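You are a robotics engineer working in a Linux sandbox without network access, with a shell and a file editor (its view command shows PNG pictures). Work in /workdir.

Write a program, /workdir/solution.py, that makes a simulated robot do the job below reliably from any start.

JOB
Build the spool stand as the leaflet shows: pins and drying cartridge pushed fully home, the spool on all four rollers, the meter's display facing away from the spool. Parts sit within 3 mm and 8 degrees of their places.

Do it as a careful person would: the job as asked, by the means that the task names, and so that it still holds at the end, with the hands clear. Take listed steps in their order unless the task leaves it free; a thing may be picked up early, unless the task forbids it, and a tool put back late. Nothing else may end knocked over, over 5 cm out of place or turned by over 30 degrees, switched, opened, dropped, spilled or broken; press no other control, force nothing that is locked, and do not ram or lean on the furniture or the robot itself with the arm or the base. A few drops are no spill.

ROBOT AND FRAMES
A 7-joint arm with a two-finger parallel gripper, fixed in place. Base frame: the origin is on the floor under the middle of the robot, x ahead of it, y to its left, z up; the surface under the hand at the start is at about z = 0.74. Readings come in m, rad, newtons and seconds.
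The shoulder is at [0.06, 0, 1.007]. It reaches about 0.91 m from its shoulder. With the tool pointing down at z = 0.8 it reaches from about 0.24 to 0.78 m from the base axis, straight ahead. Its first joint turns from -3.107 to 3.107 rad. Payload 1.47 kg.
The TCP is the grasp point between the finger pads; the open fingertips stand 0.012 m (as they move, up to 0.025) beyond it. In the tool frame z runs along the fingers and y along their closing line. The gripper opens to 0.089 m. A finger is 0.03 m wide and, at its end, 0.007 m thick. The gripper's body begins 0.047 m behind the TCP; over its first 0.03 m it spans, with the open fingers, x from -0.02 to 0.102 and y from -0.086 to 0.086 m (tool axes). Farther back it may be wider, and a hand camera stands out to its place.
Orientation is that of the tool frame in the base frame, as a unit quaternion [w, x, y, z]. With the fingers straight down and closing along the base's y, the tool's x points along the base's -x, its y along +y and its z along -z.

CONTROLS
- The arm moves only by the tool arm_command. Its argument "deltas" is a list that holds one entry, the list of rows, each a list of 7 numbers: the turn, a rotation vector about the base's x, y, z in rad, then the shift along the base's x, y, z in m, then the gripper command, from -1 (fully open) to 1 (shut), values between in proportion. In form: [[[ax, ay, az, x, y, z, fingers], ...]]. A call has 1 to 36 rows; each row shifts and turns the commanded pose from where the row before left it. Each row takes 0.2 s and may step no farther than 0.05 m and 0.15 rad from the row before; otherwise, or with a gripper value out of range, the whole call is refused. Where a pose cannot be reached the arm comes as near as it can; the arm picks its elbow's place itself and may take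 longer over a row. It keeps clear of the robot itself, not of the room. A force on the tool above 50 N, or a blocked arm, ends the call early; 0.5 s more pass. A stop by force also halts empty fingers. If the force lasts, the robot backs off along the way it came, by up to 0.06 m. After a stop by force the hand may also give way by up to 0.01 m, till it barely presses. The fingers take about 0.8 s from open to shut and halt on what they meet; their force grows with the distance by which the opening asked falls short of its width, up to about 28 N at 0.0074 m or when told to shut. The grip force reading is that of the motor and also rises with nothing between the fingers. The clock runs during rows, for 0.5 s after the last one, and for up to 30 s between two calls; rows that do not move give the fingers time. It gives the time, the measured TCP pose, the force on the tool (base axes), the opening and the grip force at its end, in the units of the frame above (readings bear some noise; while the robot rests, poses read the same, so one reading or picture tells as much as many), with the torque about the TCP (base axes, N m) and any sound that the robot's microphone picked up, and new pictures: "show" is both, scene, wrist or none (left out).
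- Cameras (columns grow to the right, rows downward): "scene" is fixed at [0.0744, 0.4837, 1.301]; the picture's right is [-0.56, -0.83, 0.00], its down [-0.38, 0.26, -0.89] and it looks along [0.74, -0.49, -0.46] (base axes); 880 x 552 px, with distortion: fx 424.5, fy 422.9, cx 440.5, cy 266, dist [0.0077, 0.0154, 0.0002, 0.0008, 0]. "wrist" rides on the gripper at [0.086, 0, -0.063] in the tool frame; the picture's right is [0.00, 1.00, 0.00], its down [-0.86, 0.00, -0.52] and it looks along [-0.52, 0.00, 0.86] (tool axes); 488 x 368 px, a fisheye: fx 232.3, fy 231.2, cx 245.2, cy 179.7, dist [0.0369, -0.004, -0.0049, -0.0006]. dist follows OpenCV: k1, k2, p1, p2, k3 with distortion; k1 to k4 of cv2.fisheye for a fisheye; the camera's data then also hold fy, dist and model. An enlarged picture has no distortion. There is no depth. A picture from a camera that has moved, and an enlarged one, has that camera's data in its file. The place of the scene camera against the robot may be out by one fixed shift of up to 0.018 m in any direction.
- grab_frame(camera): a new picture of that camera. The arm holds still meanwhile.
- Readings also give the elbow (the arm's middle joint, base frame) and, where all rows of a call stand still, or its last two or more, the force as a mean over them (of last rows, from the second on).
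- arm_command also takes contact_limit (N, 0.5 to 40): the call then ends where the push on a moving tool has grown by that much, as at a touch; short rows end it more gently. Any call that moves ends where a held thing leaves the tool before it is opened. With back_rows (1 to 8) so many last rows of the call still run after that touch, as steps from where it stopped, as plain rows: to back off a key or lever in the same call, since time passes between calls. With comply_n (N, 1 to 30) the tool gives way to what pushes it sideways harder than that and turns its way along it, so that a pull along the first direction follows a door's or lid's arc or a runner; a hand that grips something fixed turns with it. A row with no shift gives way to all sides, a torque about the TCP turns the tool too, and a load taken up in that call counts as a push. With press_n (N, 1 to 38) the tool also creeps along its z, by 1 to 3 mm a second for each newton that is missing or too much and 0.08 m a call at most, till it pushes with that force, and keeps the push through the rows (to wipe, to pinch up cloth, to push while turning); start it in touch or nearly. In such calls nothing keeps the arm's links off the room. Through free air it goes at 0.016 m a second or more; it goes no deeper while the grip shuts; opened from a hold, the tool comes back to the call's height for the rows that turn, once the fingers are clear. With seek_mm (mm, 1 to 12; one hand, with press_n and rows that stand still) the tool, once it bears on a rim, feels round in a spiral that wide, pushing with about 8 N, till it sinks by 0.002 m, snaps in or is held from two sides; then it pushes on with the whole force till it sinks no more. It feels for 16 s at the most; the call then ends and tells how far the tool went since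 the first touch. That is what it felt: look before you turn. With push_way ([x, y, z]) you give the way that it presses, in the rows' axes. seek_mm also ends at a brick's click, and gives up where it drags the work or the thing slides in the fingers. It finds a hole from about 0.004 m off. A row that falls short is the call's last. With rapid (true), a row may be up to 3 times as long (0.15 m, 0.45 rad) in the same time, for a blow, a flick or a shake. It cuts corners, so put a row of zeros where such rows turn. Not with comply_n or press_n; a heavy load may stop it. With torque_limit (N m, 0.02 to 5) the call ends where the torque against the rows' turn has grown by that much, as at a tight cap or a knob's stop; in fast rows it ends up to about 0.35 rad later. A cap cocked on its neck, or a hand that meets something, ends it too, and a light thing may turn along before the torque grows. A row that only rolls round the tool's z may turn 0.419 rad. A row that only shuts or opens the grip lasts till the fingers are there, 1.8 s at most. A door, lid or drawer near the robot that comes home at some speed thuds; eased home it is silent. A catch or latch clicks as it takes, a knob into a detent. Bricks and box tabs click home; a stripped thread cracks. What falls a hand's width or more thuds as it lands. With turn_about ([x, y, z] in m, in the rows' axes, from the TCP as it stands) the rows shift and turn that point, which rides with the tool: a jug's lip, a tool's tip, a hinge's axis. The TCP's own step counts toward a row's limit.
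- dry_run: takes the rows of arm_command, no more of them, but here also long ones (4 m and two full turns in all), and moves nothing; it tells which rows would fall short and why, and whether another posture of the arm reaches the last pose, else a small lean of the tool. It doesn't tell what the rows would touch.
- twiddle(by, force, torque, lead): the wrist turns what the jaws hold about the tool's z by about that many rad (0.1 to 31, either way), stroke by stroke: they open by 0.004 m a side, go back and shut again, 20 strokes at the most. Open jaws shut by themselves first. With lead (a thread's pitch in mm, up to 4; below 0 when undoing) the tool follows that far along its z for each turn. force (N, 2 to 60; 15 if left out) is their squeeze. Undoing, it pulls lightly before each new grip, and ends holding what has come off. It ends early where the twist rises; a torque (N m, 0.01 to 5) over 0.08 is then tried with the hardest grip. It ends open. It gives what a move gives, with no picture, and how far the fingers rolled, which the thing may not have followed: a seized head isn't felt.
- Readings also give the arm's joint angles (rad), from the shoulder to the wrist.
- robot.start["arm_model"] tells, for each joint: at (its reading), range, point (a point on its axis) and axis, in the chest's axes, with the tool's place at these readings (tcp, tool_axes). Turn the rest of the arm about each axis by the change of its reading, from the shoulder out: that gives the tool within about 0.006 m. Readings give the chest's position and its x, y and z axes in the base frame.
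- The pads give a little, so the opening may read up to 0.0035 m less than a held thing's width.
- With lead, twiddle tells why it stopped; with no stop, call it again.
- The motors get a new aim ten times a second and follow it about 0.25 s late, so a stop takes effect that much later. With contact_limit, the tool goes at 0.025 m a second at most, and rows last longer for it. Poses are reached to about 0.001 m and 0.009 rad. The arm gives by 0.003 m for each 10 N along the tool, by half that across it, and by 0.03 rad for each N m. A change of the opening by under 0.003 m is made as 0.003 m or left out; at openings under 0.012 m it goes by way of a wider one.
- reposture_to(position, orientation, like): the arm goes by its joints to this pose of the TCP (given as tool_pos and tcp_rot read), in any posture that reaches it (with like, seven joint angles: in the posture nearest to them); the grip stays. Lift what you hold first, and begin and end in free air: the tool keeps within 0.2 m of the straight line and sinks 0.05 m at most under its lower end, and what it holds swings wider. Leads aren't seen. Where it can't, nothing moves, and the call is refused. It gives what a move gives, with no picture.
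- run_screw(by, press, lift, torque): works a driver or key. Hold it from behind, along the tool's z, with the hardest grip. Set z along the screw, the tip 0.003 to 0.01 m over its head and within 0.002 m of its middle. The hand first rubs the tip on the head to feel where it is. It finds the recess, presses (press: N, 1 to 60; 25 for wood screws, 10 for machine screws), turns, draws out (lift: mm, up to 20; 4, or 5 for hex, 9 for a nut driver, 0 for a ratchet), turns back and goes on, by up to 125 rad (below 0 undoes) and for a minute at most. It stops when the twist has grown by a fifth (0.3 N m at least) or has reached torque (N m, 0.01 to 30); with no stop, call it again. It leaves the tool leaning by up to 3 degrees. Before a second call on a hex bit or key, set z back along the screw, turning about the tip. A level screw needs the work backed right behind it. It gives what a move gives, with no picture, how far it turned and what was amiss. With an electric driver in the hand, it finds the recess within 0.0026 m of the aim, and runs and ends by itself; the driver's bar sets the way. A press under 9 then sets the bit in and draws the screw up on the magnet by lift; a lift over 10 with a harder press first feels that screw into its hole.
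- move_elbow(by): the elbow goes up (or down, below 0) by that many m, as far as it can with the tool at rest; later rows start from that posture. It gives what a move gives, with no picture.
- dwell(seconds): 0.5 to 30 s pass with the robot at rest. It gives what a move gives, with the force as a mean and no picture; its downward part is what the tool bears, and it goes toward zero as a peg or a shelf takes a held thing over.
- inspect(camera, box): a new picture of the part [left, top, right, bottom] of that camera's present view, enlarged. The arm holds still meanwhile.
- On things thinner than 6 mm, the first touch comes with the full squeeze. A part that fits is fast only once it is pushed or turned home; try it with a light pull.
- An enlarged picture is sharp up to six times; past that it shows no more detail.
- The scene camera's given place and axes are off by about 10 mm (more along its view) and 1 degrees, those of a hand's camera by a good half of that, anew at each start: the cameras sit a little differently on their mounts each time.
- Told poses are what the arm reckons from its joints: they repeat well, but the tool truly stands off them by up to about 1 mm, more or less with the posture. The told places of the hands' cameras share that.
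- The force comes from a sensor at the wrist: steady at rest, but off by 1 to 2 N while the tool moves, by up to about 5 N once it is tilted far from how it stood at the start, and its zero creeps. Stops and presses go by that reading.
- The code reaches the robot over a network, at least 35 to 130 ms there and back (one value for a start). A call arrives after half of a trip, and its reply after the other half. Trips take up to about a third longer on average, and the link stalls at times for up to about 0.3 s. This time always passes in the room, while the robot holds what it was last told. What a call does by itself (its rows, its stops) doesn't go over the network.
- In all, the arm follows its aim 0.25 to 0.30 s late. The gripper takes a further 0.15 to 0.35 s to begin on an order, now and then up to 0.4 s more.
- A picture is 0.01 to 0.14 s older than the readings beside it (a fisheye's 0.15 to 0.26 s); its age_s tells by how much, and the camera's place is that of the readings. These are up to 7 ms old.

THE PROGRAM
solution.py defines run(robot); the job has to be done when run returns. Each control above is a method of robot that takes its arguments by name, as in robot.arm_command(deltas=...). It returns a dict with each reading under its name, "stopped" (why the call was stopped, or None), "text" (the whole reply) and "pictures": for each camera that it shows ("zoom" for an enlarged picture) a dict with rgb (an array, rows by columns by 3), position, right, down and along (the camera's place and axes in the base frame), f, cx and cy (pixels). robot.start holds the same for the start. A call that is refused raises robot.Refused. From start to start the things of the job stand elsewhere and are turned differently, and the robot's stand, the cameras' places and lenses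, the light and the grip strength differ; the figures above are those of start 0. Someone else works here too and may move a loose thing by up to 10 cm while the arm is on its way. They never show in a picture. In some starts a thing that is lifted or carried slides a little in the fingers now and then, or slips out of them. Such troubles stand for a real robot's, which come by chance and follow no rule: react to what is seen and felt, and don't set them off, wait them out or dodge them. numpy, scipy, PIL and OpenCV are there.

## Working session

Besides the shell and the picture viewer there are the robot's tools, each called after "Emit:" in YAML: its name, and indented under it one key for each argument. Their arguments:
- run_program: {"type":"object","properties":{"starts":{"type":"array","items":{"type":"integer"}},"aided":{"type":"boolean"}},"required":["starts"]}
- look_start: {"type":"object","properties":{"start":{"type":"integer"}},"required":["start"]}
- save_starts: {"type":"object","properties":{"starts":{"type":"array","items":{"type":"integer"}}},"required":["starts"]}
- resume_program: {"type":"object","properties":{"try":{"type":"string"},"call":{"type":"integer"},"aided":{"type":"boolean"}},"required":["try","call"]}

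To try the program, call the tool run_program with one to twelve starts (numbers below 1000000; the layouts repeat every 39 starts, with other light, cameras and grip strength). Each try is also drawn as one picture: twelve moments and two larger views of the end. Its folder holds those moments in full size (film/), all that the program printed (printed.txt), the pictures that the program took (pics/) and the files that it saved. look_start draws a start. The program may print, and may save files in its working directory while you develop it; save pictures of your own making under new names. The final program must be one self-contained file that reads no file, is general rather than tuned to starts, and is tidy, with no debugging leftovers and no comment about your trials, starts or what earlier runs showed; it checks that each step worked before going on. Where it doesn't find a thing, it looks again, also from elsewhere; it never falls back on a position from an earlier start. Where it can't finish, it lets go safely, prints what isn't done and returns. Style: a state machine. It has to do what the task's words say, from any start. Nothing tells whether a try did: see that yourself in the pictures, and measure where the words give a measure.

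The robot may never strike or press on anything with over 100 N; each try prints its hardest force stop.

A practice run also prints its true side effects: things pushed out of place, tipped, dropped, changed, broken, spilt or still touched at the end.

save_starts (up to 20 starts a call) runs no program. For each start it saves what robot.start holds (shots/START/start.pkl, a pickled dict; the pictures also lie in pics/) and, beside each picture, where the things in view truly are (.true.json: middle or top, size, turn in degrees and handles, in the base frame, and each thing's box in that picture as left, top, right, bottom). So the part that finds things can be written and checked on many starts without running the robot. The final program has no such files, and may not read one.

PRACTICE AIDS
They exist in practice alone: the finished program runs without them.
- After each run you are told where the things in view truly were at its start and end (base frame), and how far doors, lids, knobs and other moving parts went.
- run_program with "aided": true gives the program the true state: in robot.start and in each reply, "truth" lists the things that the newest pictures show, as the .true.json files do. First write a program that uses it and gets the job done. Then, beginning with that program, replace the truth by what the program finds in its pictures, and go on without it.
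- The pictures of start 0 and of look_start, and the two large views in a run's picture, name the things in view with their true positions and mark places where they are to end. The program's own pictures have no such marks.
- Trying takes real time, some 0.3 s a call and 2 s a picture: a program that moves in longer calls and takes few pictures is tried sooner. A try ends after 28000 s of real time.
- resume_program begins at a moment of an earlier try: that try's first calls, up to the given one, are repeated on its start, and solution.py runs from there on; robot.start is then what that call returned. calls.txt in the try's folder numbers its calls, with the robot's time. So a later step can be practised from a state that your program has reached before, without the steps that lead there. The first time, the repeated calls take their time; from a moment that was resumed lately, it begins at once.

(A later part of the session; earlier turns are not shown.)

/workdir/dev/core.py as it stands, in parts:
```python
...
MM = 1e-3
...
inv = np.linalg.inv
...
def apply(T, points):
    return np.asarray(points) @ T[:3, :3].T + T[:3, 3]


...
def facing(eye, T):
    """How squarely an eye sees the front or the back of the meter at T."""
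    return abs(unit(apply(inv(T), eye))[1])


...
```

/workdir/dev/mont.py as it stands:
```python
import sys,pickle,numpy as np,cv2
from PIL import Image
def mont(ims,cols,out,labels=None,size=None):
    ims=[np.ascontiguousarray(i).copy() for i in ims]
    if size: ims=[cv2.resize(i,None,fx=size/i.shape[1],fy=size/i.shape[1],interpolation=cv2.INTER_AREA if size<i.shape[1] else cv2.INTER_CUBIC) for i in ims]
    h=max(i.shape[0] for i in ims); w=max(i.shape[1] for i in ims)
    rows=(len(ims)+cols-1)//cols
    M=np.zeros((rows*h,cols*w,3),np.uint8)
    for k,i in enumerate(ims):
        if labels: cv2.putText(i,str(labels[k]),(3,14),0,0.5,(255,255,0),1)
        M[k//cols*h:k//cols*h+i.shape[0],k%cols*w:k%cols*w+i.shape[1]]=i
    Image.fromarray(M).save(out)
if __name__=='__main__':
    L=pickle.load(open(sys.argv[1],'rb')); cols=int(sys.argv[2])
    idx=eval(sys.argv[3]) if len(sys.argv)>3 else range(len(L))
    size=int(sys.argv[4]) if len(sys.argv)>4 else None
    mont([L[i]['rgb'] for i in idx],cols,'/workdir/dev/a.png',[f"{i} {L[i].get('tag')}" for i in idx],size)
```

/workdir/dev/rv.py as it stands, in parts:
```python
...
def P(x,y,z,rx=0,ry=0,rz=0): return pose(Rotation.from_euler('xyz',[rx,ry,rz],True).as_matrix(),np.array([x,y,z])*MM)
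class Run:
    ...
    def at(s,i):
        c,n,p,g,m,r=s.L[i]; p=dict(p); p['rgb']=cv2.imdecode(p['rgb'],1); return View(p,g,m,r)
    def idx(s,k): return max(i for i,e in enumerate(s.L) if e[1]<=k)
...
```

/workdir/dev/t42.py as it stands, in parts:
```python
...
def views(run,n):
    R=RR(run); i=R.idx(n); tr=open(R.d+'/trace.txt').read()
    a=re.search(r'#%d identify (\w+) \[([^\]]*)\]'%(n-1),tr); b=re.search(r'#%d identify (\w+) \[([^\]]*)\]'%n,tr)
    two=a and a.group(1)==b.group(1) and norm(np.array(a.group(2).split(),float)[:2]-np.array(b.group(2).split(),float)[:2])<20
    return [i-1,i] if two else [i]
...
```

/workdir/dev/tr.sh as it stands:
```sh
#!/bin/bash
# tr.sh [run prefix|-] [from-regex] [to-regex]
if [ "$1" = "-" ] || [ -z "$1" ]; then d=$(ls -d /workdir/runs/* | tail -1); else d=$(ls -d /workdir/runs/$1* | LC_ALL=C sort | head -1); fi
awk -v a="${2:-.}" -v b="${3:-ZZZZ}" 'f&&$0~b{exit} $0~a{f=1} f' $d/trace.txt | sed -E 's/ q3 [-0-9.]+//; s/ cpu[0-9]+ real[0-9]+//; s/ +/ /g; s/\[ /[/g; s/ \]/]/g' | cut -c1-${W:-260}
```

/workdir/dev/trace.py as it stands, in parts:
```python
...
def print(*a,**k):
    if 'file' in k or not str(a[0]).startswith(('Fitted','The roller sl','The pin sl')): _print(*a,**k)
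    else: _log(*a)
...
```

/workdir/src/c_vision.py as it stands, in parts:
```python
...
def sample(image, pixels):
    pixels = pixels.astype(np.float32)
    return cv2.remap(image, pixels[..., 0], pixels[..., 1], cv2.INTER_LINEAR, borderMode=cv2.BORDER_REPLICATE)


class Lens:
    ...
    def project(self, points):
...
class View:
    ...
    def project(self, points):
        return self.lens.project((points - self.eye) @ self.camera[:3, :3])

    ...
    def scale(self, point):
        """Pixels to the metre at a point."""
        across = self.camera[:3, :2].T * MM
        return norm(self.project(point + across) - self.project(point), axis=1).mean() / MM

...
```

```bash
cd /workdir; W=200 dev/tr.sh 047_start405 "== reach guide" "== draw_base"; echo; W=200 dev/tr.sh 047_start404 "== reach guide" "== choose"
```

```text
== reach guide c285
 c286 t539 1 [293.7 405.1 861.3] e [-0.5 0.2 -0.5] 5 F [0.0, -0.3, 0.0] w24.5/0 q7 -0.4 
 c287 t544 20 [665. 270.1 867.6] e [-0.1 -0.1 -1.1] 4 F [-0.1, -0.3, -0.1] w24.5/0 q7 1.3 
 #158 refit guide [666. 269. 781.5] [0. -0. 132.8] d [0.8 -1.1 -0. -0. 0. 0.8] m1.47 s0.85 c1.00 seen0.91 = 1.35
== grasp guide c288
 c289 t547 5 [666.3 268.9 818.4] e [0.3 -0.1 -0.3] 4 F [-0.1, -0.5, 0.2] w24.5/0 q7 1.3 
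 c290 t548 1 [666.3 268.9 818.5] e [0.3 -0.1 -0.2] 4 F [-0.1, -0.5, 0.3] w12.1/17 q7 1.3 
== lift guide c290 held [-0. 0. 37.2] [180. 0. 180.]
 c291 t550 4 [666.4 269.2 838.6] e [0.4 0.2 -0.1] 4 F [-0.1, -0.2, 0.0] w12.1/17 q7 1.3 
 #159 sight_held guide [666.2 269.3 801.6] [-0.5 -0.1 132.8] d [-0.1 0. 0.2 5.6 -8. -0.2] m1.21 s0.83 c0.84 seen0.82 = 1.25
== carry guide c292 held [-0.1 0. 37.] [179.4 -0.1 -180.]
 c293 t556 29 [360. 543.7 852.8] e [-0.2 0.4 -0.] 7 F [0.0, -0.4, 0.0] w11.2/15 q7 1.3 
 c294 t557 2 [359.7 543.6 848.8] e [-0.5 0.3 -0.4] 7 F [0.1, -0.4, 0.1] w11.2/16 q7 1.3 
== align guide c294 held [-0.1 0. 37.] [179.4 -0.1 -180.]
 #160 sight_held guide [359.3 543.3 812.2] [-0.2 -0.2 176.2] d [-0.3 0. 0.4 2.2 3.9 -0.2] m0.35 s0.33 c0.64 seen0.61 = 0.64
 #161 sight_held guide [371.2 542.9 814.9] [-0.4 5.2 176.6] d [9.1 -0.2 3.1 2.9 -20. 7.7] m0.55 s0.46 c0.62 seen0.90 = 0.77
 #162 sight_held guide [381.7 541.4 795.8] [0.6 1.7 176.] d [22.1 -1.8 -4. -13.9 -27.2 -4.1] m1.32 s0.82 c0.97 seen0.99 = 1.30
== carry guide c295 held [22.1 0.3 53.] [-179.9 -1.7 -179.8]
== set_down guide c295 held [22.1 0.3 53.] [-179.9 -1.7 -179.8]
 c296 t566 28 [229.2 310.4 846.2] e [-0.2 0.3 -0.1] 5 F [-0.1, -0.5, 0.0] w11.2/15 q7 0.9 
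 c297 t570 14 [229.2 310.5 828.5] e [-0.2 0.4 -0.1] 6 F [-0.3, -0.4, 0.5] w11.2/15 q7 1.0 STOP
 c298 t571 1 [229.3 310.6 828.5] e [-0.1 0.5 -0.1] 6 F [-0.2, -0.3, 0.2] w24.5/0 q7 1.0 
 c299 t573 6 [230.6 310.2 878.8] e [-0.3 0.2 0.2] 6 F [-0.1, -0.6, 0.0] w24.5/0 q7 0.9 
== survey guide c299
 c300 t578 24 [49.1 450. 1094.8] e [0.3 0.3 -0.1] 3 F [-1.0, -0.4, -0.8] w24.5/0 q7 0.0 
 c302 t581 9 [258.7 371.1 1095.3] e [0.3 -0.1 0.4] 6 F [-1.4, 0.1, -0.8] w24.5/0 q7 0.1 
 c304 t583 9 [404.2 201.7 1094.5] e [-0.6 -0.2 -0.4] 5 F [-1.1, 1.0, -0.6] w24.5/0 q7 0.1 
 #163 find_base base [324.5 468.7 739.8] [-0. -0. 177.2] d [13.3 -5.9 -0.2 0.1 0.2 -49.6] m1.12 s0.63 c0.89 seen1.00 = 1.07
 leaflet [510. 610. 740.] [0. 0. -52.]
== survey guide c305
 c306 t590 15 [31.2 451.5 1094.4] e [-0.8 0.3 -0.5] 3 F [-1.2, -0.7, -0.8] w24.5/0 q7 -0.0 
 c308 t592 2 [32. 451.1 1095.] e [0. -0.1 0.1] 5 F [-1.1, -0.4, -0.8] w24.5/0 q7 0.2 
 c310 t594 6 [166. 420.9 1094.9] e [0.4 0. 0.] 5 F [-1.4, 0.0, -0.9] w24.5/0 q7 0.2 
 c312 t596 8 [337.4 301.4 1095.2] e [0.1 0. 0.3] 5 F [-1.5, 0.8, -0.7] w24.5/0 q7 0.3 
 c314 t598 8 [436.6 117. 1094.2] e [-0.2 -0.4 -0.7] 4 F [-1.2, 1.1, -0.5] w24.5/0 q7 0.3 
 #167 find_base base [324.5 468.5 740.] [-0. -0. 177.1] d [14.6 -6.4 -0. 0.2 0.3 -50.9] m1.08 s0.65 c0.87 seen1.00 = 1.09
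 leaflet [510. 610. 740.] [0. 0. -52.]
== survey guide c315
 c316 t606 17 [31.7 451. 1094.9] e [-0.3 -0.2 0.] 4 F [-1.4, -0.5, -0.6] w24.5/0 q7 0.2 
 c318 t607 4 [71.4 447.1 1094.6] e [0.2 0.4 -0.3] 3 F [-1.3, -0.3, -0.8] w24.5/0 q7 0.2 
 c320 t609 8 [258.2 371.5 1094.7] e [-0.2 0.3 -0.2] 4 F [-1.7, 0.6, -1.0] w24.5/0 q7 0.3 
 c322 t612 8 [394.7 221.6 1094.6] e [0.5 -0.3 -0.3] 4 F [-1.2, 1.0, -0.6] w24.5/0 q7 0.3 
 c324 t614 8 [451.2 28.2 1095.1] e [-0.2 -0.1 0.2] 3 F [-1.1, 1.5, -0.2] w24.5/0 q7 0.3 
 c326 t616 2 [451.1 28.5 1095.5] e [-0.3 0.2 0.6] 2 F [-0.9, 1.4, -0.3] w24.5/0 q7 0.2 
 #172 find_base base [324.7 468.6 740.1] [-0. -0. 177.2] d [12.2 -5.8 0.1 0.3 0.3 -48.2] m1.00 s0.65 c0.90 seen1.00 = 1.09
 leaflet [510. 610. 740.] [0. 0. -52.]
== choose guide c327

== reach guide c308
 c309 t683 1 [288.5 571.3 862.2] e [0.1 -0.4 0.] 5 F [-0.2, -0.2, -0.2] w24.3/0 q7 0.2 
 c310 t686 14 [635.1 372.8 868.7] e [0.3 0.1 0.] 6 F [0.0, -0.3, 0.0] w24.3/0 q7 0.9 
 c312 t689 2 [634.8 373. 868.6] e [0. 0.3 -0.1] 4 F [0.1, -0.4, -0.4] w24.3/0 q7 1.0 
 #152 refit guide [635.2 373.2 781.6] [-0. 0. 153.8] d [0.4 0.5 0.1 0. -0. -64.] m1.37 s0.92 c1.00 seen0.91 = 1.41
== grasp guide c313
 c314 t692 5 [635.2 373. 819.] e [0. -0.2 0.2] 8 F [0.1, -0.2, -0.3] w24.3/0 q7 1.0 
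 c315 t693 1 [635.2 373.1 818.7] e [0. -0.1 -0.1] 8 F [0.2, -0.2, -0.1] w12.0/18 q7 1.0 
== lift guide c315 held [-0. 0. 37.2] [180. 0. 180.]
 c316 t694 4 [634.9 373.1 839.2] e [-0.3 -0.1 0.4] 8 F [0.0, 0.0, -0.4] w12.0/17 q7 1.0 
 #153 sight_held guide [635.2 373.3 802.3] [0.5 0.5 154.] d [0.1 0.3 0.3 -8.1 3.4 4.] m1.12 s0.86 c0.75 seen0.81 = 1.24
== carry guide c317 held [-0.1 -0.3 36.9] [-179.5 -0. 179.8]
== set_down guide c317 held [-0.1 -0.3 36.9] [-179.5 -0. 179.8]
 c318 t728 26 [280.6 429.2 829.6] e [0.5 -0.2 0.1] 7 F [0.1, -0.1, -0.1] w12.0/17 q7 1.1 
 c319 t731 14 [280.6 429.4 813.4] e [0.5 0. -0.] 7 F [0.0, -0.3, 0.3] w12.0/18 q7 1.1 STOP
 c320 t732 1 [280.6 429.4 813.4] e [0.5 0. -0.] 7 F [0.0, -0.2, -0.2] w24.0/0 q7 1.1 
 c321 t734 5 [280.2 428.9 863.2] e [0.1 -0.1 -0.2] 7 F [0.0, -0.2, -0.3] w24.3/0 q7 1.1 
== survey guide c321
 c322 t739 25 [39. 550.1 1093.5] e [-0. -0.4 -0.3] 5 F [-0.2, -0.7, 0.0] w24.3/0 q7 0.3 
 c324 t742 10 [275.1 478.8 1094.4] e [0.8 -0.1 0.6] 8 F [-0.1, -0.5, 0.0] w24.3/0 q7 0.4 
 c326 t745 10 [470.8 288.6 1093.4] e [0.5 -0.2 -0.4] 4 F [-0.3, -0.5, -0.3] w24.3/0 q7 0.4 
 #154 find_base base [347.8 610.4 740.5] [-0. 0. 144.3] d [14.5 2.4 0.5 0.2 -0.2 5.5] m1.35 s0.70 c0.91 seen1.00 = 1.16
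 leaflet [540. 690. 740.] [0. 0. -52.]
 c328 t751 12 [306.5 469.6 1093.5] e [-0. 0.4 -0.3] 5 F [-0.2, -0.3, -0.2] w24.0/0 q7 0.1 
 c329 t758 5 [306.2 469.1 938.7] e [-0.3 -0.1 -0.2] 6 F [0.1, -0.1, 0.0] w24.3/0 q7 0.1 
 #158 identify guide [280.1 430.7 777.] [-0. -0. 0.7] d [0.1 -0.2 -0. -0.1 -0. -58.2] m1.62 s0.85 c0.92 seen1.00 = 1.31
 settled True stored False others [(1.31, 37), (1.16, 41), (1.14, 41), (0.59, 10)]
 c331 t764 11 [252.7 467.6 939.3] e [-0.2 -0.4 0.4] 7 F [0.0, -0.2, -0.3] w24.3/0 q7 -1.0 
 #159 identify guide [279.6 429.9 776.1] [-0. -0. 0.8] d [0.2 -0.4 -0.5 -0.2 -0.1 -55.5] m1.62 s0.86 c0.95 seen1.00 = 1.34
 settled True stored False others [(1.33, 36), (0.74, 39), (0.71, 39), (0.39, 14)]
```

```bash
cd /workdir; W=200 dev/tr.sh 047_start401 "== align cartridge" "== survey cartridge c448" | head -70; echo; W=200 dev/tr.sh 047_start408 "== align cartridge" "== survey cartridge c419" | grep -v "^ c3[6-8]"| head -70
```

```text
== align cartridge c411 held [-33.4 0.2 18.7] [179.8 -14.9 -179.4]
 #245 sight_held cartridge [399.5 390.6 852.4] [-0.3 -0.3 -175.6] d [-0.3 -0.1 -0.3 0.4 -4.8 -2.2] m0.65 s0.67 c0.45 seen0.65 = 0.90
 #246 sight_held cartridge [398.6 390.5 851.7] [-0.3 0.7 -175.7] d [-1.9 -0.2 1.6 -3.8 47.9 -3.4] m0.75 s0.84 c0.44 seen0.64 = 1.06
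 #247 sight_base base [337.9 360.3 739.9] [-0. 0. 4.8] d [-0.1 -0.1 -0.1 -0. 0.1 -0.9] m1.45 s0.77 c0.94 seen0.48 = 1.24
 #248 sight_fitted spool [335.6 385.1 854.4] [-0. 0.3 5.] d [-0.3 -0.1 -0.2 -0.5 5.9 3.2] m0.64 s0.75 c0.74 seen0.28 = 1.12
 c414 t786 2 [430.9 394.7 863.9] e [0.8 0.6 0.1] 6 F [-0.1, 0.3, 0.4] w23.6/17 q7 0.5 
 #249 sight_held cartridge [392.4 390.8 854.6] [-0. -0.6 -175.2] d [-0. 0. -0.1 0.1 -1.1 0.5] m0.73 s0.88 c0.44 seen0.65 = 1.10
 #250 sight_base base [337.7 360.3 740.] [-0. 0. 4.8] d [-0.2 -0. -0. -0.2 0.1 0.2] m1.54 s0.84 c0.94 seen0.50 = 1.31
 #251 sight_fitted spool [335.7 385.2 854.8] [-0. 0.1 4.8] d [0. -0.1 0.2 -0.2 2.3 0.2] m0.74 s0.78 c0.78 seen0.32 = 1.17
== slide_in cartridge c415 held [-34.3 0.2 20.] [179.8 -16.2 -179.2]
 c416 t787 2 [427.6 394. 864.8] e [0.4 0.2 0.2] 5 F [-0.1, -0.1, 0.6] w23.6/17 q7 0.5 
 c417 t789 4 [416.9 393.1 864.3] e [0.4 0.2 -0.4] 5 F [0.7, 0.0, -0.6] w23.6/18 q7 0.5 
 #252 sight_base base [337.6 360.2 740.] [-0. 0. 4.8] d [-0.1 -0.1 0. -0.3 0.1 0.2] m1.56 s0.81 c0.96 seen0.51 = 1.29
 #253 sight_fitted spool [335.6 384.9 855.6] [-0. -0.1 4.8] d [0.1 -0.3 0.9 0.2 -1.9 -1.] m0.83 s0.73 c0.77 seen0.37 = 1.12
 #254 sight_held cartridge [378.5 389.2 854.9] [-0. -0.4 -175.2] d [-0. -0. 0. -0. -0. -0.5] m0.80 s0.85 c0.44 seen0.62 = 1.07
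 c419 t791 5 [402.1 390.8 865.2] e [0.4 -0.3 -0.6] 10 F [0.1, 0.1, -0.5] w23.6/17 q7 0.5 
 #255 sight_base base [337.5 359.9 740.] [-0. 0. 4.7] d [-0.2 -0.3 -0. -0. 0. 32.5] m0.71 s0.81 c0.96 seen0.35 = 1.29
 #256 sight_fitted spool [334.6 384.4 854.7] [-0. 0.4 4.6] d [-0.8 -0.4 0.1 -0.5 6.2 -1.2] m1.01 s0.68 c0.78 seen0.40 = 1.07
 #257 sight_held cartridge [363.8 387.2 856.] [-0. -0.4 -175.7] d [0.2 0. 0.3 -0.2 2.8 0.2] m0.72 s0.67 c0.41 seen0.62 = 0.87
 #258 sight_held cartridge [365.3 387.3 856.] [-0.1 0.5 -175.8] d [1.3 0.1 1.7 -1.7 23.1 -1.1] m0.72 s0.79 c0.40 seen0.64 = 0.98
 #259 sight_held cartridge [365.3 387.3 856.] [-0. 0.4 -175.8] d [1.7 0.1 0.4 0.8 -10.7 -1.1] m0.70 s0.77 c0.40 seen0.64 = 0.97
== release cartridge c420 held [-32.9 0.2 19.3] [179.8 -16.8 -179.1]
 c421 t795 1 [402.7 391.3 865.8] e [1. 0.2 -0.] 10 F [0.2, 0.1, 0.9] w35.6/0 q7 0.5 
 c422 t797 5 [416.2 392.4 914.] e [0.7 0. 0.2] 10 F [-0.3, -0.4, 0.9] w35.6/0 q7 0.5 
== check cartridge c422
 #260 sight_base base [337.3 360. 740.] [-0. 0. 4.9] d [-0.1 0.1 0. -0.4 0. 3.5] m0.60 s0.76 c1.00 seen0.16 = 1.26
 #261 sight_fitted spool [333.9 385.1 854.3] [-0. -0.3 5.] d [-1.3 0.1 -0.4 0.4 -4.7 1.8] m1.10 s0.91 c0.91 seen0.47 = 1.36
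 #262 sight_fitted cartridge [370. 388.1 852.7] [0. -6.8 -174.7] d [0.9 -0.1 -0.8 -2.1 23.3 5.2] m0.57 s0.38 c0.39 seen0.79 = 0.57
 c424 t801 11 [369.7 413. 992.2] e [0.3 -0.1 -0.2] 7 F [0.5, 0.4, -0.4] w35.6/0 q7 0.1 
 #263 sight_base base [337.5 359.7 740.] [-0. 0. 4.8] d [0.2 -0.3 -0. -0.1 0.2 -1.3] m0.80 s0.70 c0.99 seen0.24 = 1.19
 #264 sight_base base [337.5 359.7 740.] [-0. 0. 4.8] d [0.2 -0.3 -0. -0.2 0.2 -1.5] m0.80 s0.72 c0.99 seen0.24 = 1.21
 #265 sight_fitted spool [334.5 384.4 853.9] [-0. -0.1 4.7] d [-1. -0.2 -0.8 0.1 -1.7 -2.] m1.16 s0.72 c0.62 seen0.50 = 1.03
 #266 sight_fitted cartridge [368.8 388.4 852.5] [0. -6. -173.9] d [5. 1.6 -0.5 -0.6 6.7 23.6] m0.61 s0.48 c0.33 seen0.75 = 0.65
 c426 t807 21 [266.8 346.2 992.5] e [0.4 0. 0.1] 7 F [0.8, 0.3, -2.2] w35.6/0 q7 -1.4 
 c427 t809 2 [266.7 346. 965.6] e [0.3 -0.2 -0.4] 8 F [1.0, 0.3, -1.9] w35.6/0 q7 -1.4 
 #267 sight_base base [338.9 361.2 740.] [-0. 0. 4.9] d [1.3 1.5 0. -0.1 0.1 0.5] m0.06 s0.76 c0.00 seen0.04 = 0.76
 #268 sight_base base [338.8 361.2 740.] [-0. 0. 4.8] d [1.3 1.5 0. -0.1 0.1 0.] m0.04 s0.79 c0.00 seen0.04 = 0.79
 #269 sight_fitted spool [335.9 385.9 854.5] [-0. 0.2 4.7] d [0.5 1.2 -0.1 -0.3 3.3 -1.5] m0.83 s0.83 c0.00 seen0.65 = 0.83
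== survey cartridge c428
 c429 t815 22 [109.9 421.3 1099.3] e [0.7 -0.2 0.1] 8 F [1.3, 0.0, -1.9] w35.6/0 q7 0.0 
 c431 t818 9 [298.6 316.9 1099.] e [0.7 -0.6 -0.2] 10 F [1.4, 0.4, -2.6] w35.6/0 q7 0.1 
 c433 t820 9 [414.4 135.2 1098.4] e [0.7 -0.6 -0.8] 7 F [0.8, 0.7, -2.6] w35.6/0 q7 0.2 
 #270 find_base base [338.6 361.9 740.4] [0. -0. 5.5] d [-17.2 39.1 0.4 0. -0. -7.9] m0.79 s0.56 c0.59 seen1.00 = 0.86
 leaflet [660. 510. 740.] [0. 0. -36.]
 c435 t830 31 [649.5 360.4 1098.7] e [1. 0.3 -0.5] 4 F [0.5, 0.6, -1.6] w35.6/0 q7 -2.8 
 c436 t838 6 [701.6 389.1 915.4] e [0.6 -0.1 -0.1] 5 F [0.4, 0.7, -1.3] w35.6/0 q7 -2.8 
 #274 identify cartridge [788.6 438.1 767.7] [0.3 6.2 139.] d [3.7 0.3 0. -3.8 4.2 52.3] m0.29 s0.21 c0.45 seen1.00 = 0.43
 settled True stored False others [(0.43, 36), (0.41, 28), (0.37, 36), (0.43, 36)]
 c438 t850 29 [748.9 396.3 934.] e [0.5 -0.4 -0.6] 7 F [0.9, 0.7, -2.1] w35.6/0 q7 -0.3 
 c440 t852 2 [749. 396.4 934.5] e [0.6 -0.3 -0.1] 8 F [1.0, 0.6, -2.2] w35.6/0 q7 -0.1 
 #275 identify cartridge [799.2 441.8 771.8] [-0. 0. -36.1] d [3.5 3.4 0. 0. 0. -1.7] m0.14 s0.10 c0.46 seen1.00 = 0.34
 settled True stored True others [(0.31, 34), (0.3, 21), (0.3, 22), (0.28, 29)]
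 c442 t865 17 [491.1 600.9 934.5] e [0.4 -0.2 -0.1] 5 F [0.5, 0.6, -1.0] w35.6/0 q7 -1.1 
 c443 t867 2 [491.1 600.7 931.9] e [0.4 -0.4 0.7] 3 F [0.3, 0.3, -1.0] w35.6/0 q7 -1.1 
 #276 identify cartridge [552.5 620. 776.] [0. -0. 144.] d [0.1 0.1 -0. 0. 0. -0.4] m0.19 s0.21 c0.41 seen1.00 = 0.42
 settled True stored True others [(0.4, 28), (0.47, 40), (0.35, 30), (0.45, 33)]
 c445 t877 24 [555. 542.3 931.6] e [0.2 -0.2 0.4] 7 F [0.2, 0.4, -1.1] w35.6/0 q7 1.0 
 c447 t879 2 [555. 542. 931.1] e [0.2 -0.5 -0.1] 4 F [0.2, 0.3, -1.1] w35.6/0 q7 1.1 
 #277 identify cartridge [542.1 627.4 780.8] [0. 0. -36.1] d [-0.1 1.9 0. 0. 0. 67.7] m0.19 s0.15 c0.41 seen1.00 = 0.36
 settled True stored True others [(0.36, 19), (0.33, 40), (0.29, 32), (0.39, 43)]

== align cartridge c348 held [-33.7 0. 18.6] [-180. -15.1 179.9]
 #205 sight_held cartridge [241.7 510.8 853.] [0.1 -0.1 -45.5] d [0.1 -0.1 -0.1 1.7 1.7 1.3] m0.73 s0.77 c0.48 seen0.69 = 1.01
 #206 sight_held cartridge [241.9 510.6 852.9] [0.1 -0. -45.4] d [0.6 -0.5 1.1 -22.5 -22.1 3.2] m0.81 s0.79 c0.48 seen0.69 = 1.03
 #207 sight_held cartridge [242.8 509.6 851.9] [0.1 1.3 -45.5] d [2.1 -2.1 2.7 -55.9 -54.8 1.4] m0.69 s0.83 c0.41 seen0.68 = 1.03
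 #208 sight_base base [303. 483.9 740.1] [0. -0. 134.9] d [0. -1. 0.1 0.1 0.1 -1.2] m1.49 s0.77 c0.92 seen0.49 = 1.23
 #209 sight_fitted spool [285.7 465.9 855.2] [0. 0.5 135.] d [0.4 -0.4 0.4 -6.4 -6.4 0.6] m1.01 s0.93 c0.83 seen0.29 = 1.34
 c351 t640 2 [220. 531.9 864.2] e [0.7 -0.5 0.3] 9 F [-0.1, -0.4, -0.7] w23.7/18 q7 -0.8 
 #210 sight_held cartridge [246.3 505.1 855.8] [-0. -1.2 -45.5] d [-0.1 0.1 0.3 -5.5 -5.4 -0.1] m0.88 s0.60 c0.41 seen0.69 = 0.80
 #211 sight_held cartridge [247.4 503.9 854.4] [0. 0.7 -45.4] d [1.6 -1.6 1.4 -31.7 -31.2 1.2] m0.65 s0.88 c0.38 seen0.68 = 1.07
 #212 sight_base base [302.5 484.3 740.1] [0. 0. 135.] d [-0.5 0.3 0.1 -0.1 0. 1.2] m1.50 s0.78 c0.93 seen0.53 = 1.24
 #213 sight_fitted spool [285.5 466. 855.] [0. 0.5 135.] d [0.7 -0.6 0.2 -5.9 -5.9 -0.6] m1.12 s0.90 c0.86 seen0.33 = 1.33
== slide_in cartridge c352 held [-35. 0.1 20.2] [-179.9 -16.7 179.8]
 c353 t642 2 [220.8 530.7 864.5] e [0.9 -0.8 0.5] 9 F [0.0, -0.4, -1.0] w23.7/18 q7 -0.8 
 c354 t643 4 [228. 523.4 863.3] e [0.5 -0.5 -0.7] 8 F [0.0, -0.7, -2.5] w23.7/18 q7 -0.8 
 #214 sight_base base [302.5 484.3 740.1] [0. 0. 135.] d [0. 0. 0.1 -0.1 0.1 0.5] m1.47 s0.83 c0.92 seen0.53 = 1.29
 #215 sight_fitted spool [285.8 465.6 855.4] [0. 0.1 135.] d [0.9 -1. 0.6 -1.5 -1.5 -0.2] m1.14 s0.75 c0.85 seen0.39 = 1.18
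 #216 sight_held cartridge [255.7 495.3 854.4] [0.1 -0.9 -45.3] d [0. 0. -0. -1.3 -1.3 0.4] m0.75 s0.91 c0.34 seen0.64 = 1.08
 c356 t646 6 [239.8 512.7 865.7] e [0.9 0.1 0.6] 10 F [-1.3, 0.5, 0.0] w23.7/18 q7 -0.8 
 #217 sight_base base [302.9 484.1 740.2] [0. -0. 135.] d [0.4 -0.2 0.2 -0. 0.1 -0.7] m0.93 s0.82 c0.86 seen0.32 = 1.25
 #218 sight_fitted spool [288.1 467.9 858.2] [0. 0.1 135.8] d [2.9 1.5 3.3 -1.3 -1.4 14.6] m0.74 s0.44 c0.43 seen0.42 = 0.65
 #219 sight_held cartridge [267.4 484.7 856.7] [0.1 -0.6 -45.3] d [-0. 0. 0. 0.5 0.5 -0.2] m0.68 s0.90 c0.33 seen0.64 = 1.07
 c358 t648 5 [243.7 508.2 868.4] e [0.1 0.2 3.2] 4 F [-0.8, 0.1, 0.1] w23.7/18 q7 -0.8 STOP
 #220 sight_base base [302.4 484.8 740.] [0. -0. 135.2] d [-0.5 0.7 0. 0.1 0.2 3.3] m0.84 s0.81 c0.91 seen0.28 = 1.26
 #221 sight_fitted spool [285.1 467.1 861.5] [0. 0.2 135.2] d [0.3 0. 0.8 -2.6 -2.6 0.7] m0.45 s0.37 c0.34 seen0.41 = 0.54
 #222 sight_held cartridge [271.3 480.4 859.5] [0.2 -0.2 -45.1] d [-0.1 0.1 0.4 0.1 0.1 0.1] m0.77 s0.63 c0.39 seen0.65 = 0.82
 #223 sight_held cartridge [269.9 481.8 859.4] [0.2 1.3 -45.1] d [-1.2 1.2 1.6 -6. -5.9 1.3] m0.67 s0.76 c0.37 seen0.69 = 0.95
 #224 sight_held cartridge [271.4 480.3 858.1] [0.2 2.5 -45.1] d [-1.6 1.6 20.7 -40.9 -40.6 0.4] m0.73 s0.87 c0.33 seen0.68 = 1.04
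== release cartridge c359 held [-34.6 0.1 21.2] [-179.9 -19.3 179.7]
== check cartridge c361
 #225 sight_base base [303.4 483.9 740.2] [-0. 0. 135.] d [1. -0.9 0.2 0. -0. -2.7] m0.52 s0.66 c0.99 seen0.16 = 1.15
 #226 sight_base base [303.4 483.9 740.2] [-0. 0. 135.] d [1. -0.9 0.2 0. -0. -2.7] m0.52 s0.67 c0.99 seen0.16 = 1.17
 #227 sight_fitted spool [287.4 464.7 854.8] [-0. -0.2 135.] d [1.6 -1.5 -0.1 2.7 2.7 0.] m1.06 s0.91 c0.99 seen0.46 = 1.41
 #228 sight_fitted cartridge [265.6 486.7 854.4] [-0. -4.2 -45.4] d [3.3 -3. 0.3 15.7 15.7 -7.7] m0.87 s0.84 c0.38 seen0.78 = 1.03
== press_home cartridge c362
== check cartridge c382
 #229 sight_base base [302.8 483.8 740.1] [0. -0. 135.1] d [-0.6 -0. 0.1 -0. 0. 0.5] m0.37 s0.84 c0.98 seen0.11 = 1.33
 #230 sight_fitted spool [286.5 465.4 854.3] [0. 0.1 135.2] d [1.3 -0.7 -0.4 -1. -1. 1.6] m1.48 s0.81 c0.80 seen0.82 = 1.21
 #231 sight_fitted cartridge [278.1 473.7 853.4] [-0. -2.9 -44.9] d [-0.3 0.3 0. 0. 0. -0.3] m0.20 s0.36 c0.34 seen0.15 = 0.53
 #232 sight_base base [302.6 484.2 740.1] [0. -0. 135.3] d [-0.2 0.4 0.1 -0. 0.1 -31.3] m0.53 s0.77 c0.89 seen0.19 = 1.22
 #233 sight_fitted spool [286.4 464.7 854.] [0. -0. 135.] d [1.4 -1.7 -0.7 0.1 0.1 -3.8] m1.44 s0.88 c0.87 seen0.64 = 1.32
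 #234 sight_fitted cartridge [278.2 472.3 853.6] [-0. 0.7 -45.] d [-0.2 -0.5 0.4 8.8 8.8 -0.5] m1.09 s0.71 c0.37 seen0.73 = 0.89
Fitted: cartridge, 0.7 mm and 0.7 degrees off.
== choose cartridge c385
== review None c385
 #235 sight_base base [303. 484.7 740.] [-0. -0. 135.2] d [0.4 0.5 0. 0. 0. -0.9] m1.04 s0.54 c0.99 seen0.32 = 1.04
 #236 sight_base base [303. 484.7 740.] [-0. -0. 135.3] d [0.4 0.5 0. 0. 0. -0.3] m1.02 s0.55 c0.99 seen0.32 = 1.05
 #237 sight_fitted pin [332.8 476.3 783.5] [-0. 0. 135.2] d [0.1 -0.1 0. -0.4 -0.4 -0.3] m1.74 s0.95 c0.99 seen0.69 = 1.44
 #238 sight_fitted pin [294.3 514.4 783.5] [0. 0. -44.7] d [0. 0. 0. 0. 0. 0.] m0.00 s0.00 c0.00 seen0.00 = 0.00
 #239 sight_fitted pin [276.6 419.4 783.5] [-0. 0.1 135.2] d [0.2 -0.2 0. -0.6 -0.6 -1.1] m1.66 s0.95 c0.90 seen0.69 = 1.40
 #240 sight_fitted pin [238. 457.6 783.5] [0. 0. -44.7] d [0. 0. 0. 0. 0. 0.] m0.00 s0.00 c0.00 seen0.00 = 0.00
 #241 sight_fitted guide [378.5 518.3 788.4] [0. -0. 135.2] d [0.1 0. -0.1 -0.4 0.8 -0.5] m1.03 s0.83 c0.49 seen0.86 = 1.08
 #242 sight_fitted meter [337.3 559.1 767.7] [0.1 -0. 135.3] d [0. 0. 0.1 -0.5 1.3 0.5] m1.18 s0.80 c0.62 seen0.61 = 1.11
 #243 sight_fitted spool [285.8 466.6 853.3] [-0. 0.2 135.1] d [0.5 -0.4 -1.4 -2.2 -2.3 -2.6] m1.24 s0.75 c0.85 seen0.93 = 1.18
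 #244 sight_fitted cartridge [278.7 473.3 853.1] [0. 0. -45.] d [0. 0. 0. 0. 0. 0.] m0.00 s0.00 c0.00 seen0.00 = 0.00
 #245 sight_base base [302.7 484. 740.1] [-0. 0. 135.] d [-0.3 -0.7 0.1 -0. -0. -4.6] m1.25 s0.72 c0.98 seen0.41 = 1.21
 #246 sight_fitted pin [294. 513.9 783.6] [0. 0. -45.] d [-0.2 0.2 0. 0.3 0.3 0.] m1.72 s0.87 c0.96 seen0.70 = 1.35
 #247 sight_fitted pin [237.8 457.1 783.6] [0. -0.1 -45.] d [0.1 -0.1 -0. -0.6 -0.6 -0.4] m1.50 s0.94 c0.82 seen0.69 = 1.35
 #248 sight_fitted cartridge [277.7 472.8 853.3] [0. -2.6 -44.9] d [-0.7 0.1 0.1 3.4 3.4 5.7] m0.80 s0.55 c0.32 seen0.72 = 0.71
 c391 t713 25 [340.4 427.4 993.1] e [-0.2 0.7 0.] 3 F [0.1, -0.3, -0.2] w53.6/0 q7 2.0 
 #249 sight_base base [302.2 484.2 740.] [0. 0. 135.] d [-0.5 0.2 0. -0. 0. -0.2] m1.08 s0.66 c1.00 seen0.34 = 1.16
 #250 sight_base base [302.2 484.2 740.] [-0. 0. 135.] d [-0.5 0.2 0. -0. -0. -0.4] m1.08 s0.65 c1.00 seen0.34 = 1.15
 #251 sight_fitted cartridge [277.9 472.9 853.1] [-0. 0. -45.2] d [0. 0. 0. 0. 0. 0.] m0.00 s0.00 c0.00 seen0.00 = 0.00
 c393 t721 32 [233.9 494.3 993.5] e [-0.3 1.2 0.4] 7 F [0.3, -0.3, -0.1] w53.6/0 q7 -1.8 
 #252 sight_base base [302.6 484.5 740.1] [-0. -0. 135.1] d [0.5 0.3 0.1 0. -0. 2.3] m1.06 s0.67 c0.99 seen0.34 = 1.17
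 #253 sight_base base [302.6 484.5 740.1] [-0. -0. 135.1] d [0.5 0.3 0.1 0. -0. 2.2] m1.06 s0.67 c0.99 seen0.34 = 1.17
 #254 sight_fitted cartridge [278.5 473.3 853.5] [0. 0.8 -44.8] d [4.3 -4.1 0.4 9.9 9.9 4.9] m0.83 s0.68 c0.30 seen0.72 = 0.83
 c396 t732 40 [254.8 341.3 993.2] e [0.1 0.7 0.1] 4 F [0.0, 0.2, 0.8] w53.6/0 q7 2.4 
 c397 t735 3 [254. 341.2 938.4] e [-0.7 0.6 0.1] 6 F [-0.1, 0.0, 0.8] w53.6/0 q7 2.4 
 #255 sight_base base [302.1 485. 740.] [-0. 0. 135.5] d [-0.6 0.6 0. -0.1 -0.1 -28.4] m0.87 s0.69 c0.95 seen0.54 = 1.16
 #256 sight_base base [302.2 484.9 740.] [0. 0. 135.4] d [-0.5 0.5 0. -0.1 -0.1 -30.] m0.84 s0.72 c0.96 seen0.54 = 1.19
```

```bash
cd /workdir; cat dev/ims.py; python3 dev/ims.py 047_start401 3 "[257,259,262,266,269,270]" 440
```

```text
import sys,pickle,glob,cv2
sys.path.insert(0,'/workdir/dev')
from mont import mont
d=sorted(glob.glob('/workdir/runs/*'))[-1] if sys.argv[1]=='-' else glob.glob('/workdir/runs/%s*'%sys.argv[1])[0]
L=pickle.load(open(d+'/ims.pkl','rb')); cols=int(sys.argv[2])
idx=eval(sys.argv[3]) if len(sys.argv)>3 and sys.argv[3]!='-' else range(len(L))
mont([cv2.imdecode(L[i][1],1) for i in idx],cols,'/workdir/dev/a.png',[f"{i} {L[i][0]}" for i in idx],int(sys.argv[4]) if len(sys.argv)>4 else 300)
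```

View /workdir/dev/a.png

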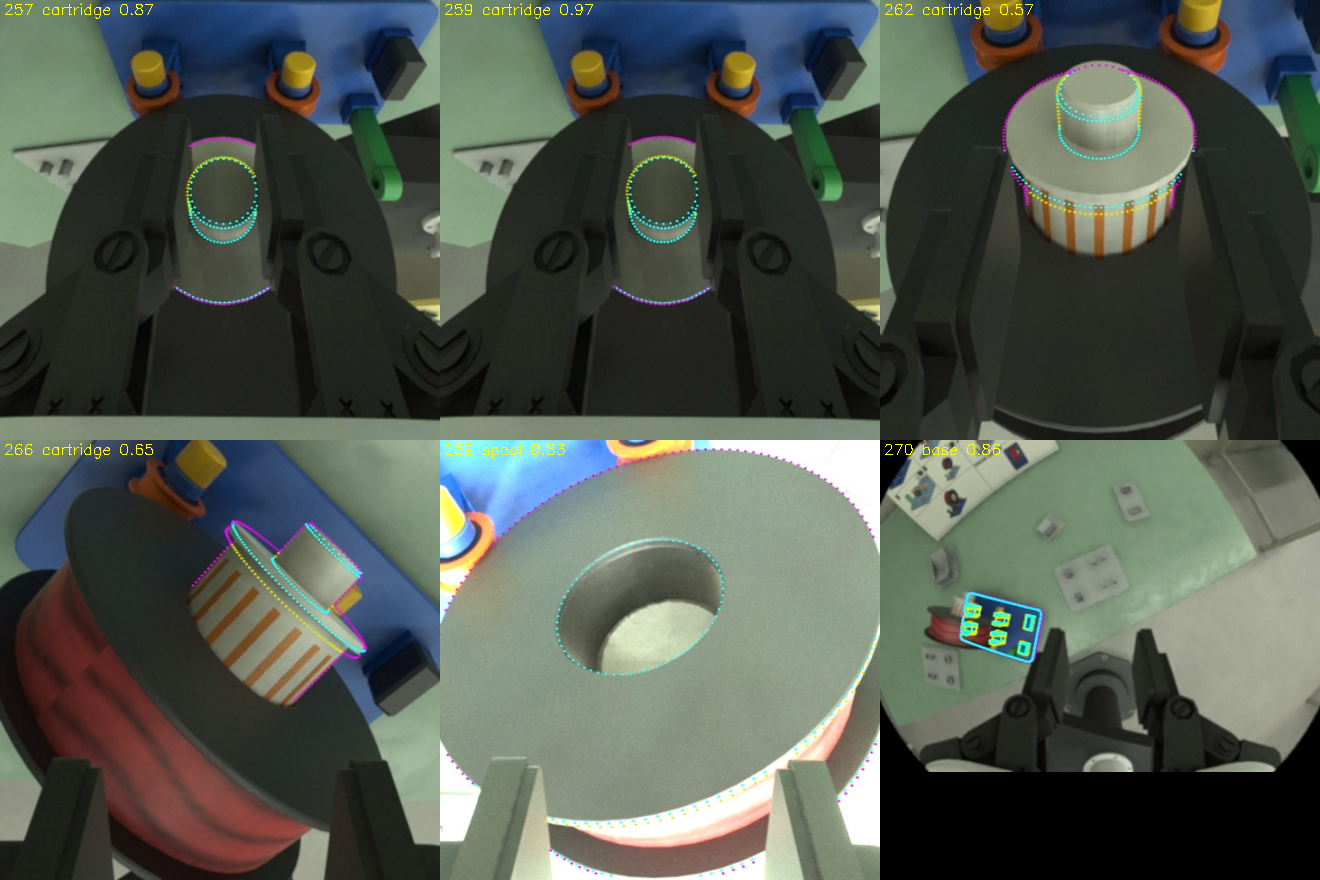

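```bash
cd /workdir; python3 dev/ims.py 047_start144 3 "[201,202,203,209,212,214]" 440; grep -h "display" runs/047*/trace.txt | cut -c1-120 | head -40
```

```text
   display True -1.0 0.48970507859959866 1.0 [362.4 314.  755.8] [   0.    -0.  -139.7]
   display True -1.0 0.513046733604309 0.4586254 [337.6 458.2 767.6] [-0.1  0.4 69.1]
   display True 1.0 0.4990513115314372 1.0 [411.8 551.1 756. ] [-0.   0.  17.1]
   display True 1.0 0.4995451277410657 1.0 [411.8 551.1 755.6] [-0.   0.  17.1]
   display True -1.0 0.4899681850875706 0.2761382 [149.3 405.1 768.3] [   0.3    0.3 -121.9]
   display True -1.0 0.4958962132789405 0.2087598 [637.6 215.  755.6] [ 0.6  0.2 93. ]
   display True 1.0 0.5121016196648656 0.6609671 [360.  402.1 768.7] [ -0.7   0.3 -72.5]
   display True 1.0 0.48556301474015073 1.0 [610.1 119.6 756.3] [ -0.   -0.  -59.5]
   display True 1.0 0.4911300505527275 0.99286675 [373.3 285.8 768.4] [-0.4  0.5  4.8]
   display True -1.0 0.5153140737055525 0.30787167 [ 547.4 -311.2  755.6] [  0.  -0. 132.]
   display True -1.0 0.5078880089468307 0.35043418 [479.6  55.1 768.4] [  0.4   0.4 122.7]
   display True -1.0 0.4873968079863127 0.23708712 [688.9  13.5 756.3] [  0.   -0.  133.2]
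   display True 1.0 0.5126471336981117 1.0 [510.1 279.4 756. ] [ -0.    0.  -25.1]
   display True 1.0 0.5211915617040118 0.5824802 [449.8 310.3 768.3] [ -0.3   0.3 -58.7]
   display True -1.0 0.4976174068178015 0.124072246 [516.7 364.5 753.7] [-0.  -0.  45.5]
   display True 1.0 0.5031831320715104 1.0 [479.5 112.8 755.6] [ -0.    0.  -24.9]
   display True -1.0 0.48457355929982726 0.331202 [556.  124.6 755.7] [   0.    -0.  -169.2]
   display True 1.0 0.5020770235798117 0.69074035 [317.9 322.  767.8] [ -0.   -0.3 -31.2]
   display True 1.0 0.5186817425744645 1.0 [664.  353.1 755.8] [-0.   0.  54.9]
   display True 1.0 0.5192164116112157 0.65029526 [348.  423.8 768.3] [ -0.3   0.3 -63.2]
   display True -1.0 0.4554496300796767 0.08793838 [228.1 258.4 755.9] [  0.    0.  109.8]
   display True -1.0 0.5092583450562941 0.323309 [337.1 559.1 769.2] [ -0.1   0.7 134.7]
   display True -1.0 0.6145939778137639 0.17838866 [761.5 298.1 756.2] [  0.    0.  -35.3]
   display True 1.0 0.5279417617705332 0.6153234 [427.5 383.  767.8] [  0.9  -0.1 -82. ]
```

View /workdir/dev/a.png

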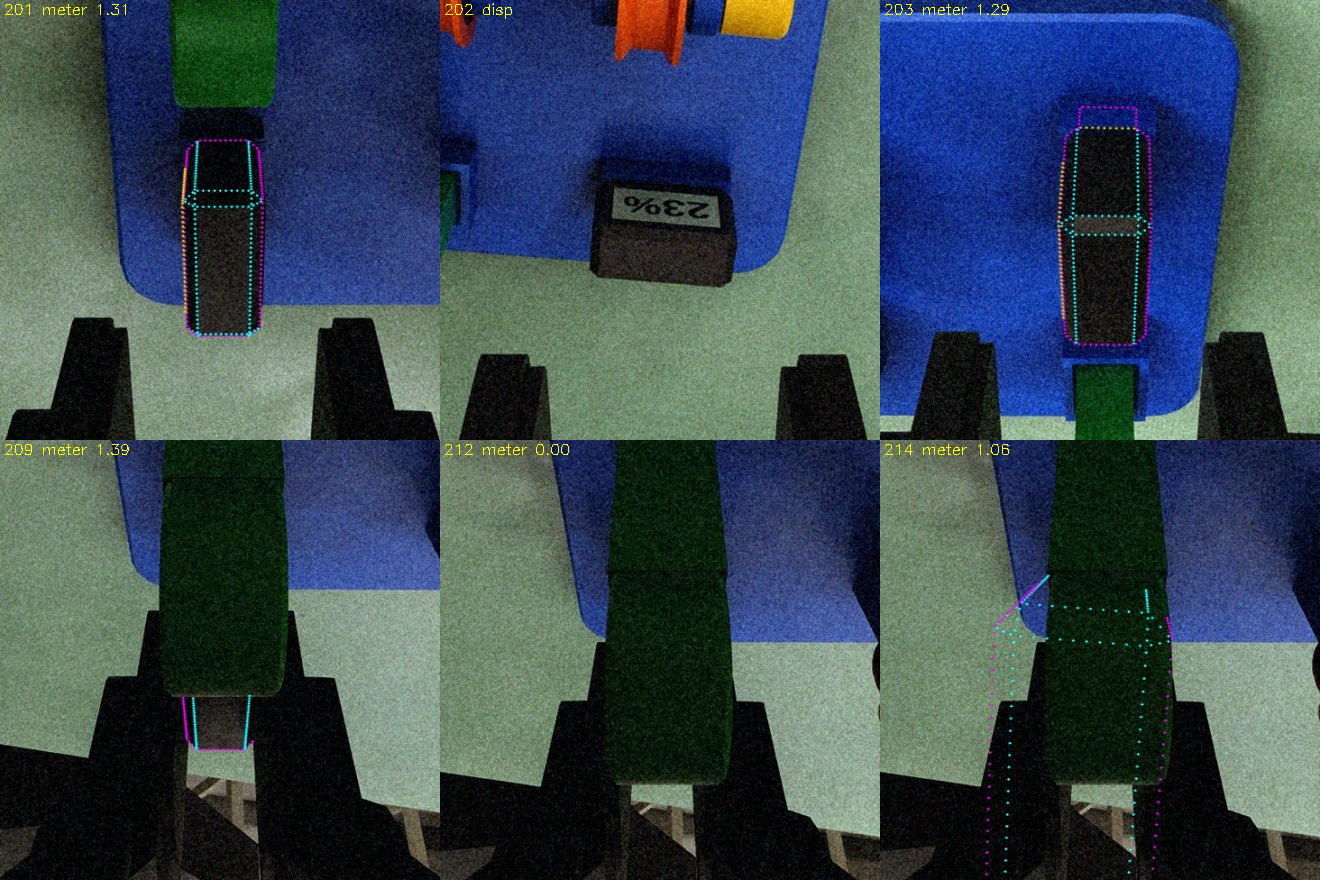

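```bash
cd /workdir/dev; cat > t70.py <<'EOF'
from rv import *
import re,os
rows=[]
for d in sorted(glob.glob('/workdir/runs/03[1-9]*')+glob.glob('/workdir/runs/04[27]*')):
    if not os.path.exists(d+'/views.pkl'): continue
    R=Run(os.path.basename(d)); k=-1
    for l in open(d+'/trace.txt'):
        m=re.match(r'\s+#(\d+) ',l)
        if m: k=int(m.group(1))
        if l.startswith('   display'):
            a,b=[np.array(x.split(),float) for x in re.findall(r'\[([^\]]*)\]',l)]; T=P(*a,*b); i=R.idx(k+1)
            f=float(l.split()[3]); c=[R.at(j) for j in range(max(0,i-2),min(len(R.L),i+2))]; v=min(c,key=lambda v:abs(facing(v.eye,T)-f))
            side=np.sign(apply(inv(T),v.eye)[1])
            face=np.array([(x,7*side,z) for x in range(-13,14) for z in range(-5,14)])*MM
            px=v.project(apply(T,face))[None]
            d0,l0=np.percentile(sample(v.rgb,px).mean(2),[20,75])
            sm=cv2.GaussianBlur(v.rgb,(0,0),0.5*MM*v.scale(T[:3,3]))
            d1,l1=np.percentile(sample(sm,px).mean(2),[20,75])
            inner=np.array([(x,7*side,z) for x in range(-10,11) for z in range(0,11)])*MM
            mi=np.median(sample(sm,v.project(apply(T,inner))[None]).mean(2))
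            rows.append((l1/d1,os.path.basename(d),side,f,d0,l0,d1,l1,mi))
for r in sorted(rows): print(r[1],'%+d f%.2f raw %.0f %.0f  smooth %.0f %.0f mid %.0f'%r[2:],'%.2f %.2f'%(r[5]/r[4],r[0]))
EOF
python3 t70.py > /tmp/o.txt; wc -l /tmp/o.txt; awk '{print $NF, $(NF-1), $2, $8, $9, $11, $1}' /tmp/o.txt | column -c 200
```

```text
129 /tmp/o.txtbash: column: command not found
```

```bash
awk '{printf "%s/%s(%s,%s) ", $NF, $(NF-1), $8, $9} END{print ""}' /tmp/o.txt | fold -w 220
```

```text
1.04/1.05(23,24) 1.04/1.05(28,30) 1.04/1.04(26,27) 1.04/1.05(31,33) 1.04/1.10(25,26) 1.04/1.06(26,27) 1.05/1.10(25,26) 1.05/1.08(39,41) 1.06/1.14(25,26) 1.06/1.07(21,22) 1.06/1.11(22,23) 1.06/1.08(37,39) 1.06/1.07(29,31)
 1.07/1.07(23,24) 1.07/1.06(31,33) 1.07/1.10(20,22) 1.07/1.14(20,21) 1.07/1.14(19,21) 1.07/1.09(17,18) 1.07/1.14(19,21) 1.07/1.13(20,21) 1.07/1.08(21,23) 1.08/1.09(22,24) 1.09/1.10(26,28) 1.09/1.09(20,21) 1.09/1.15(16,17
) 1.09/1.09(28,31) 1.09/1.09(28,30) 1.10/1.09(23,25) 1.10/1.14(18,19) 1.10/1.18(15,16) 1.10/1.12(22,25) 1.11/1.10(19,21) 1.11/1.14(16,18) 1.11/1.12(19,21) 1.11/1.12(16,18) 1.11/1.13(20,23) 1.11/1.11(32,35) 1.11/1.13(20,2
3) 1.11/1.14(14,16) 1.12/1.31(62,69) 1.12/1.11(18,21) 1.12/1.14(15,17) 1.13/1.16(15,16) 1.13/1.13(15,17) 1.14/1.19(12,14) 1.14/1.13(18,20) 1.14/1.15(15,17) 1.15/1.15(15,18) 1.16/1.14(14,16) 1.18/1.18(16,19) 1.39/4.57(6,9
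) 1.40/4.17(7,9) 1.41/4.60(7,9) 1.43/4.44(7,9) 1.45/4.48(7,10) 1.75/2.61(45,79) 1.79/2.20(82,146) 1.83/2.65(31,57) 1.86/2.99(43,81) 1.88/2.90(32,60) 1.90/2.74(29,54) 1.91/2.77(30,58) 1.94/2.99(42,81) 1.98/2.97(41,80) 1.9
8/3.06(46,91) 2.00/3.01(38,76) 2.04/3.04(55,111) 2.05/2.83(27,56) 2.06/3.05(34,71) 2.07/2.82(27,56) 2.09/2.94(34,71) 2.09/3.31(51,107) 2.10/2.90(28,59) 2.11/3.12(43,92) 2.12/3.02(29,62) 2.13/2.93(29,61) 2.15/3.07(40,86) 
2.16/3.03(42,91) 2.17/2.42(73,158) 2.17/3.20(31,67) 2.17/2.85(28,61) 2.18/2.38(75,164) 2.18/2.36(70,152) 2.18/3.09(41,90) 2.18/3.08(34,75) 2.20/2.95(27,59) 2.20/3.05(41,91) 2.21/3.14(33,74) 2.21/3.21(33,73) 2.24/3.28(29,
65) 2.24/2.92(26,59) 2.24/3.39(38,85) 2.25/3.51(24,54) 2.25/2.94(29,65) 2.25/3.03(41,92) 2.25/3.60(33,74) 2.25/2.87(70,157) 2.25/3.02(40,91) 2.26/3.30(50,112) 2.27/3.01(40,91) 2.27/3.33(46,105) 2.29/3.49(39,88) 2.29/2.98
(26,59) 2.30/3.17(30,69) 2.31/3.33(34,79) 2.32/3.15(28,65) 2.32/3.05(39,91) 2.33/3.20(46,108) 2.34/3.53(23,53) 2.34/3.56(28,67) 2.34/3.14(34,80) 2.34/3.22(46,109) 2.36/3.54(28,67) 2.36/3.22(36,85) 2.37/3.24(27,63) 2.38/3
.04(41,99) 2.41/3.27(45,108) 2.44/3.35(43,104) 2.44/3.40(36,89) 2.45/3.51(28,68) 2.47/3.66(32,79) 2.50/3.16(22,54) 2.57/3.71(33,84) 2.59/3.57(37,96) 2.65/3.35(36,96) 2.82/3.58(25,71) 2.88/4.03(32,91) 3.92/9.09(17,66) 
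```

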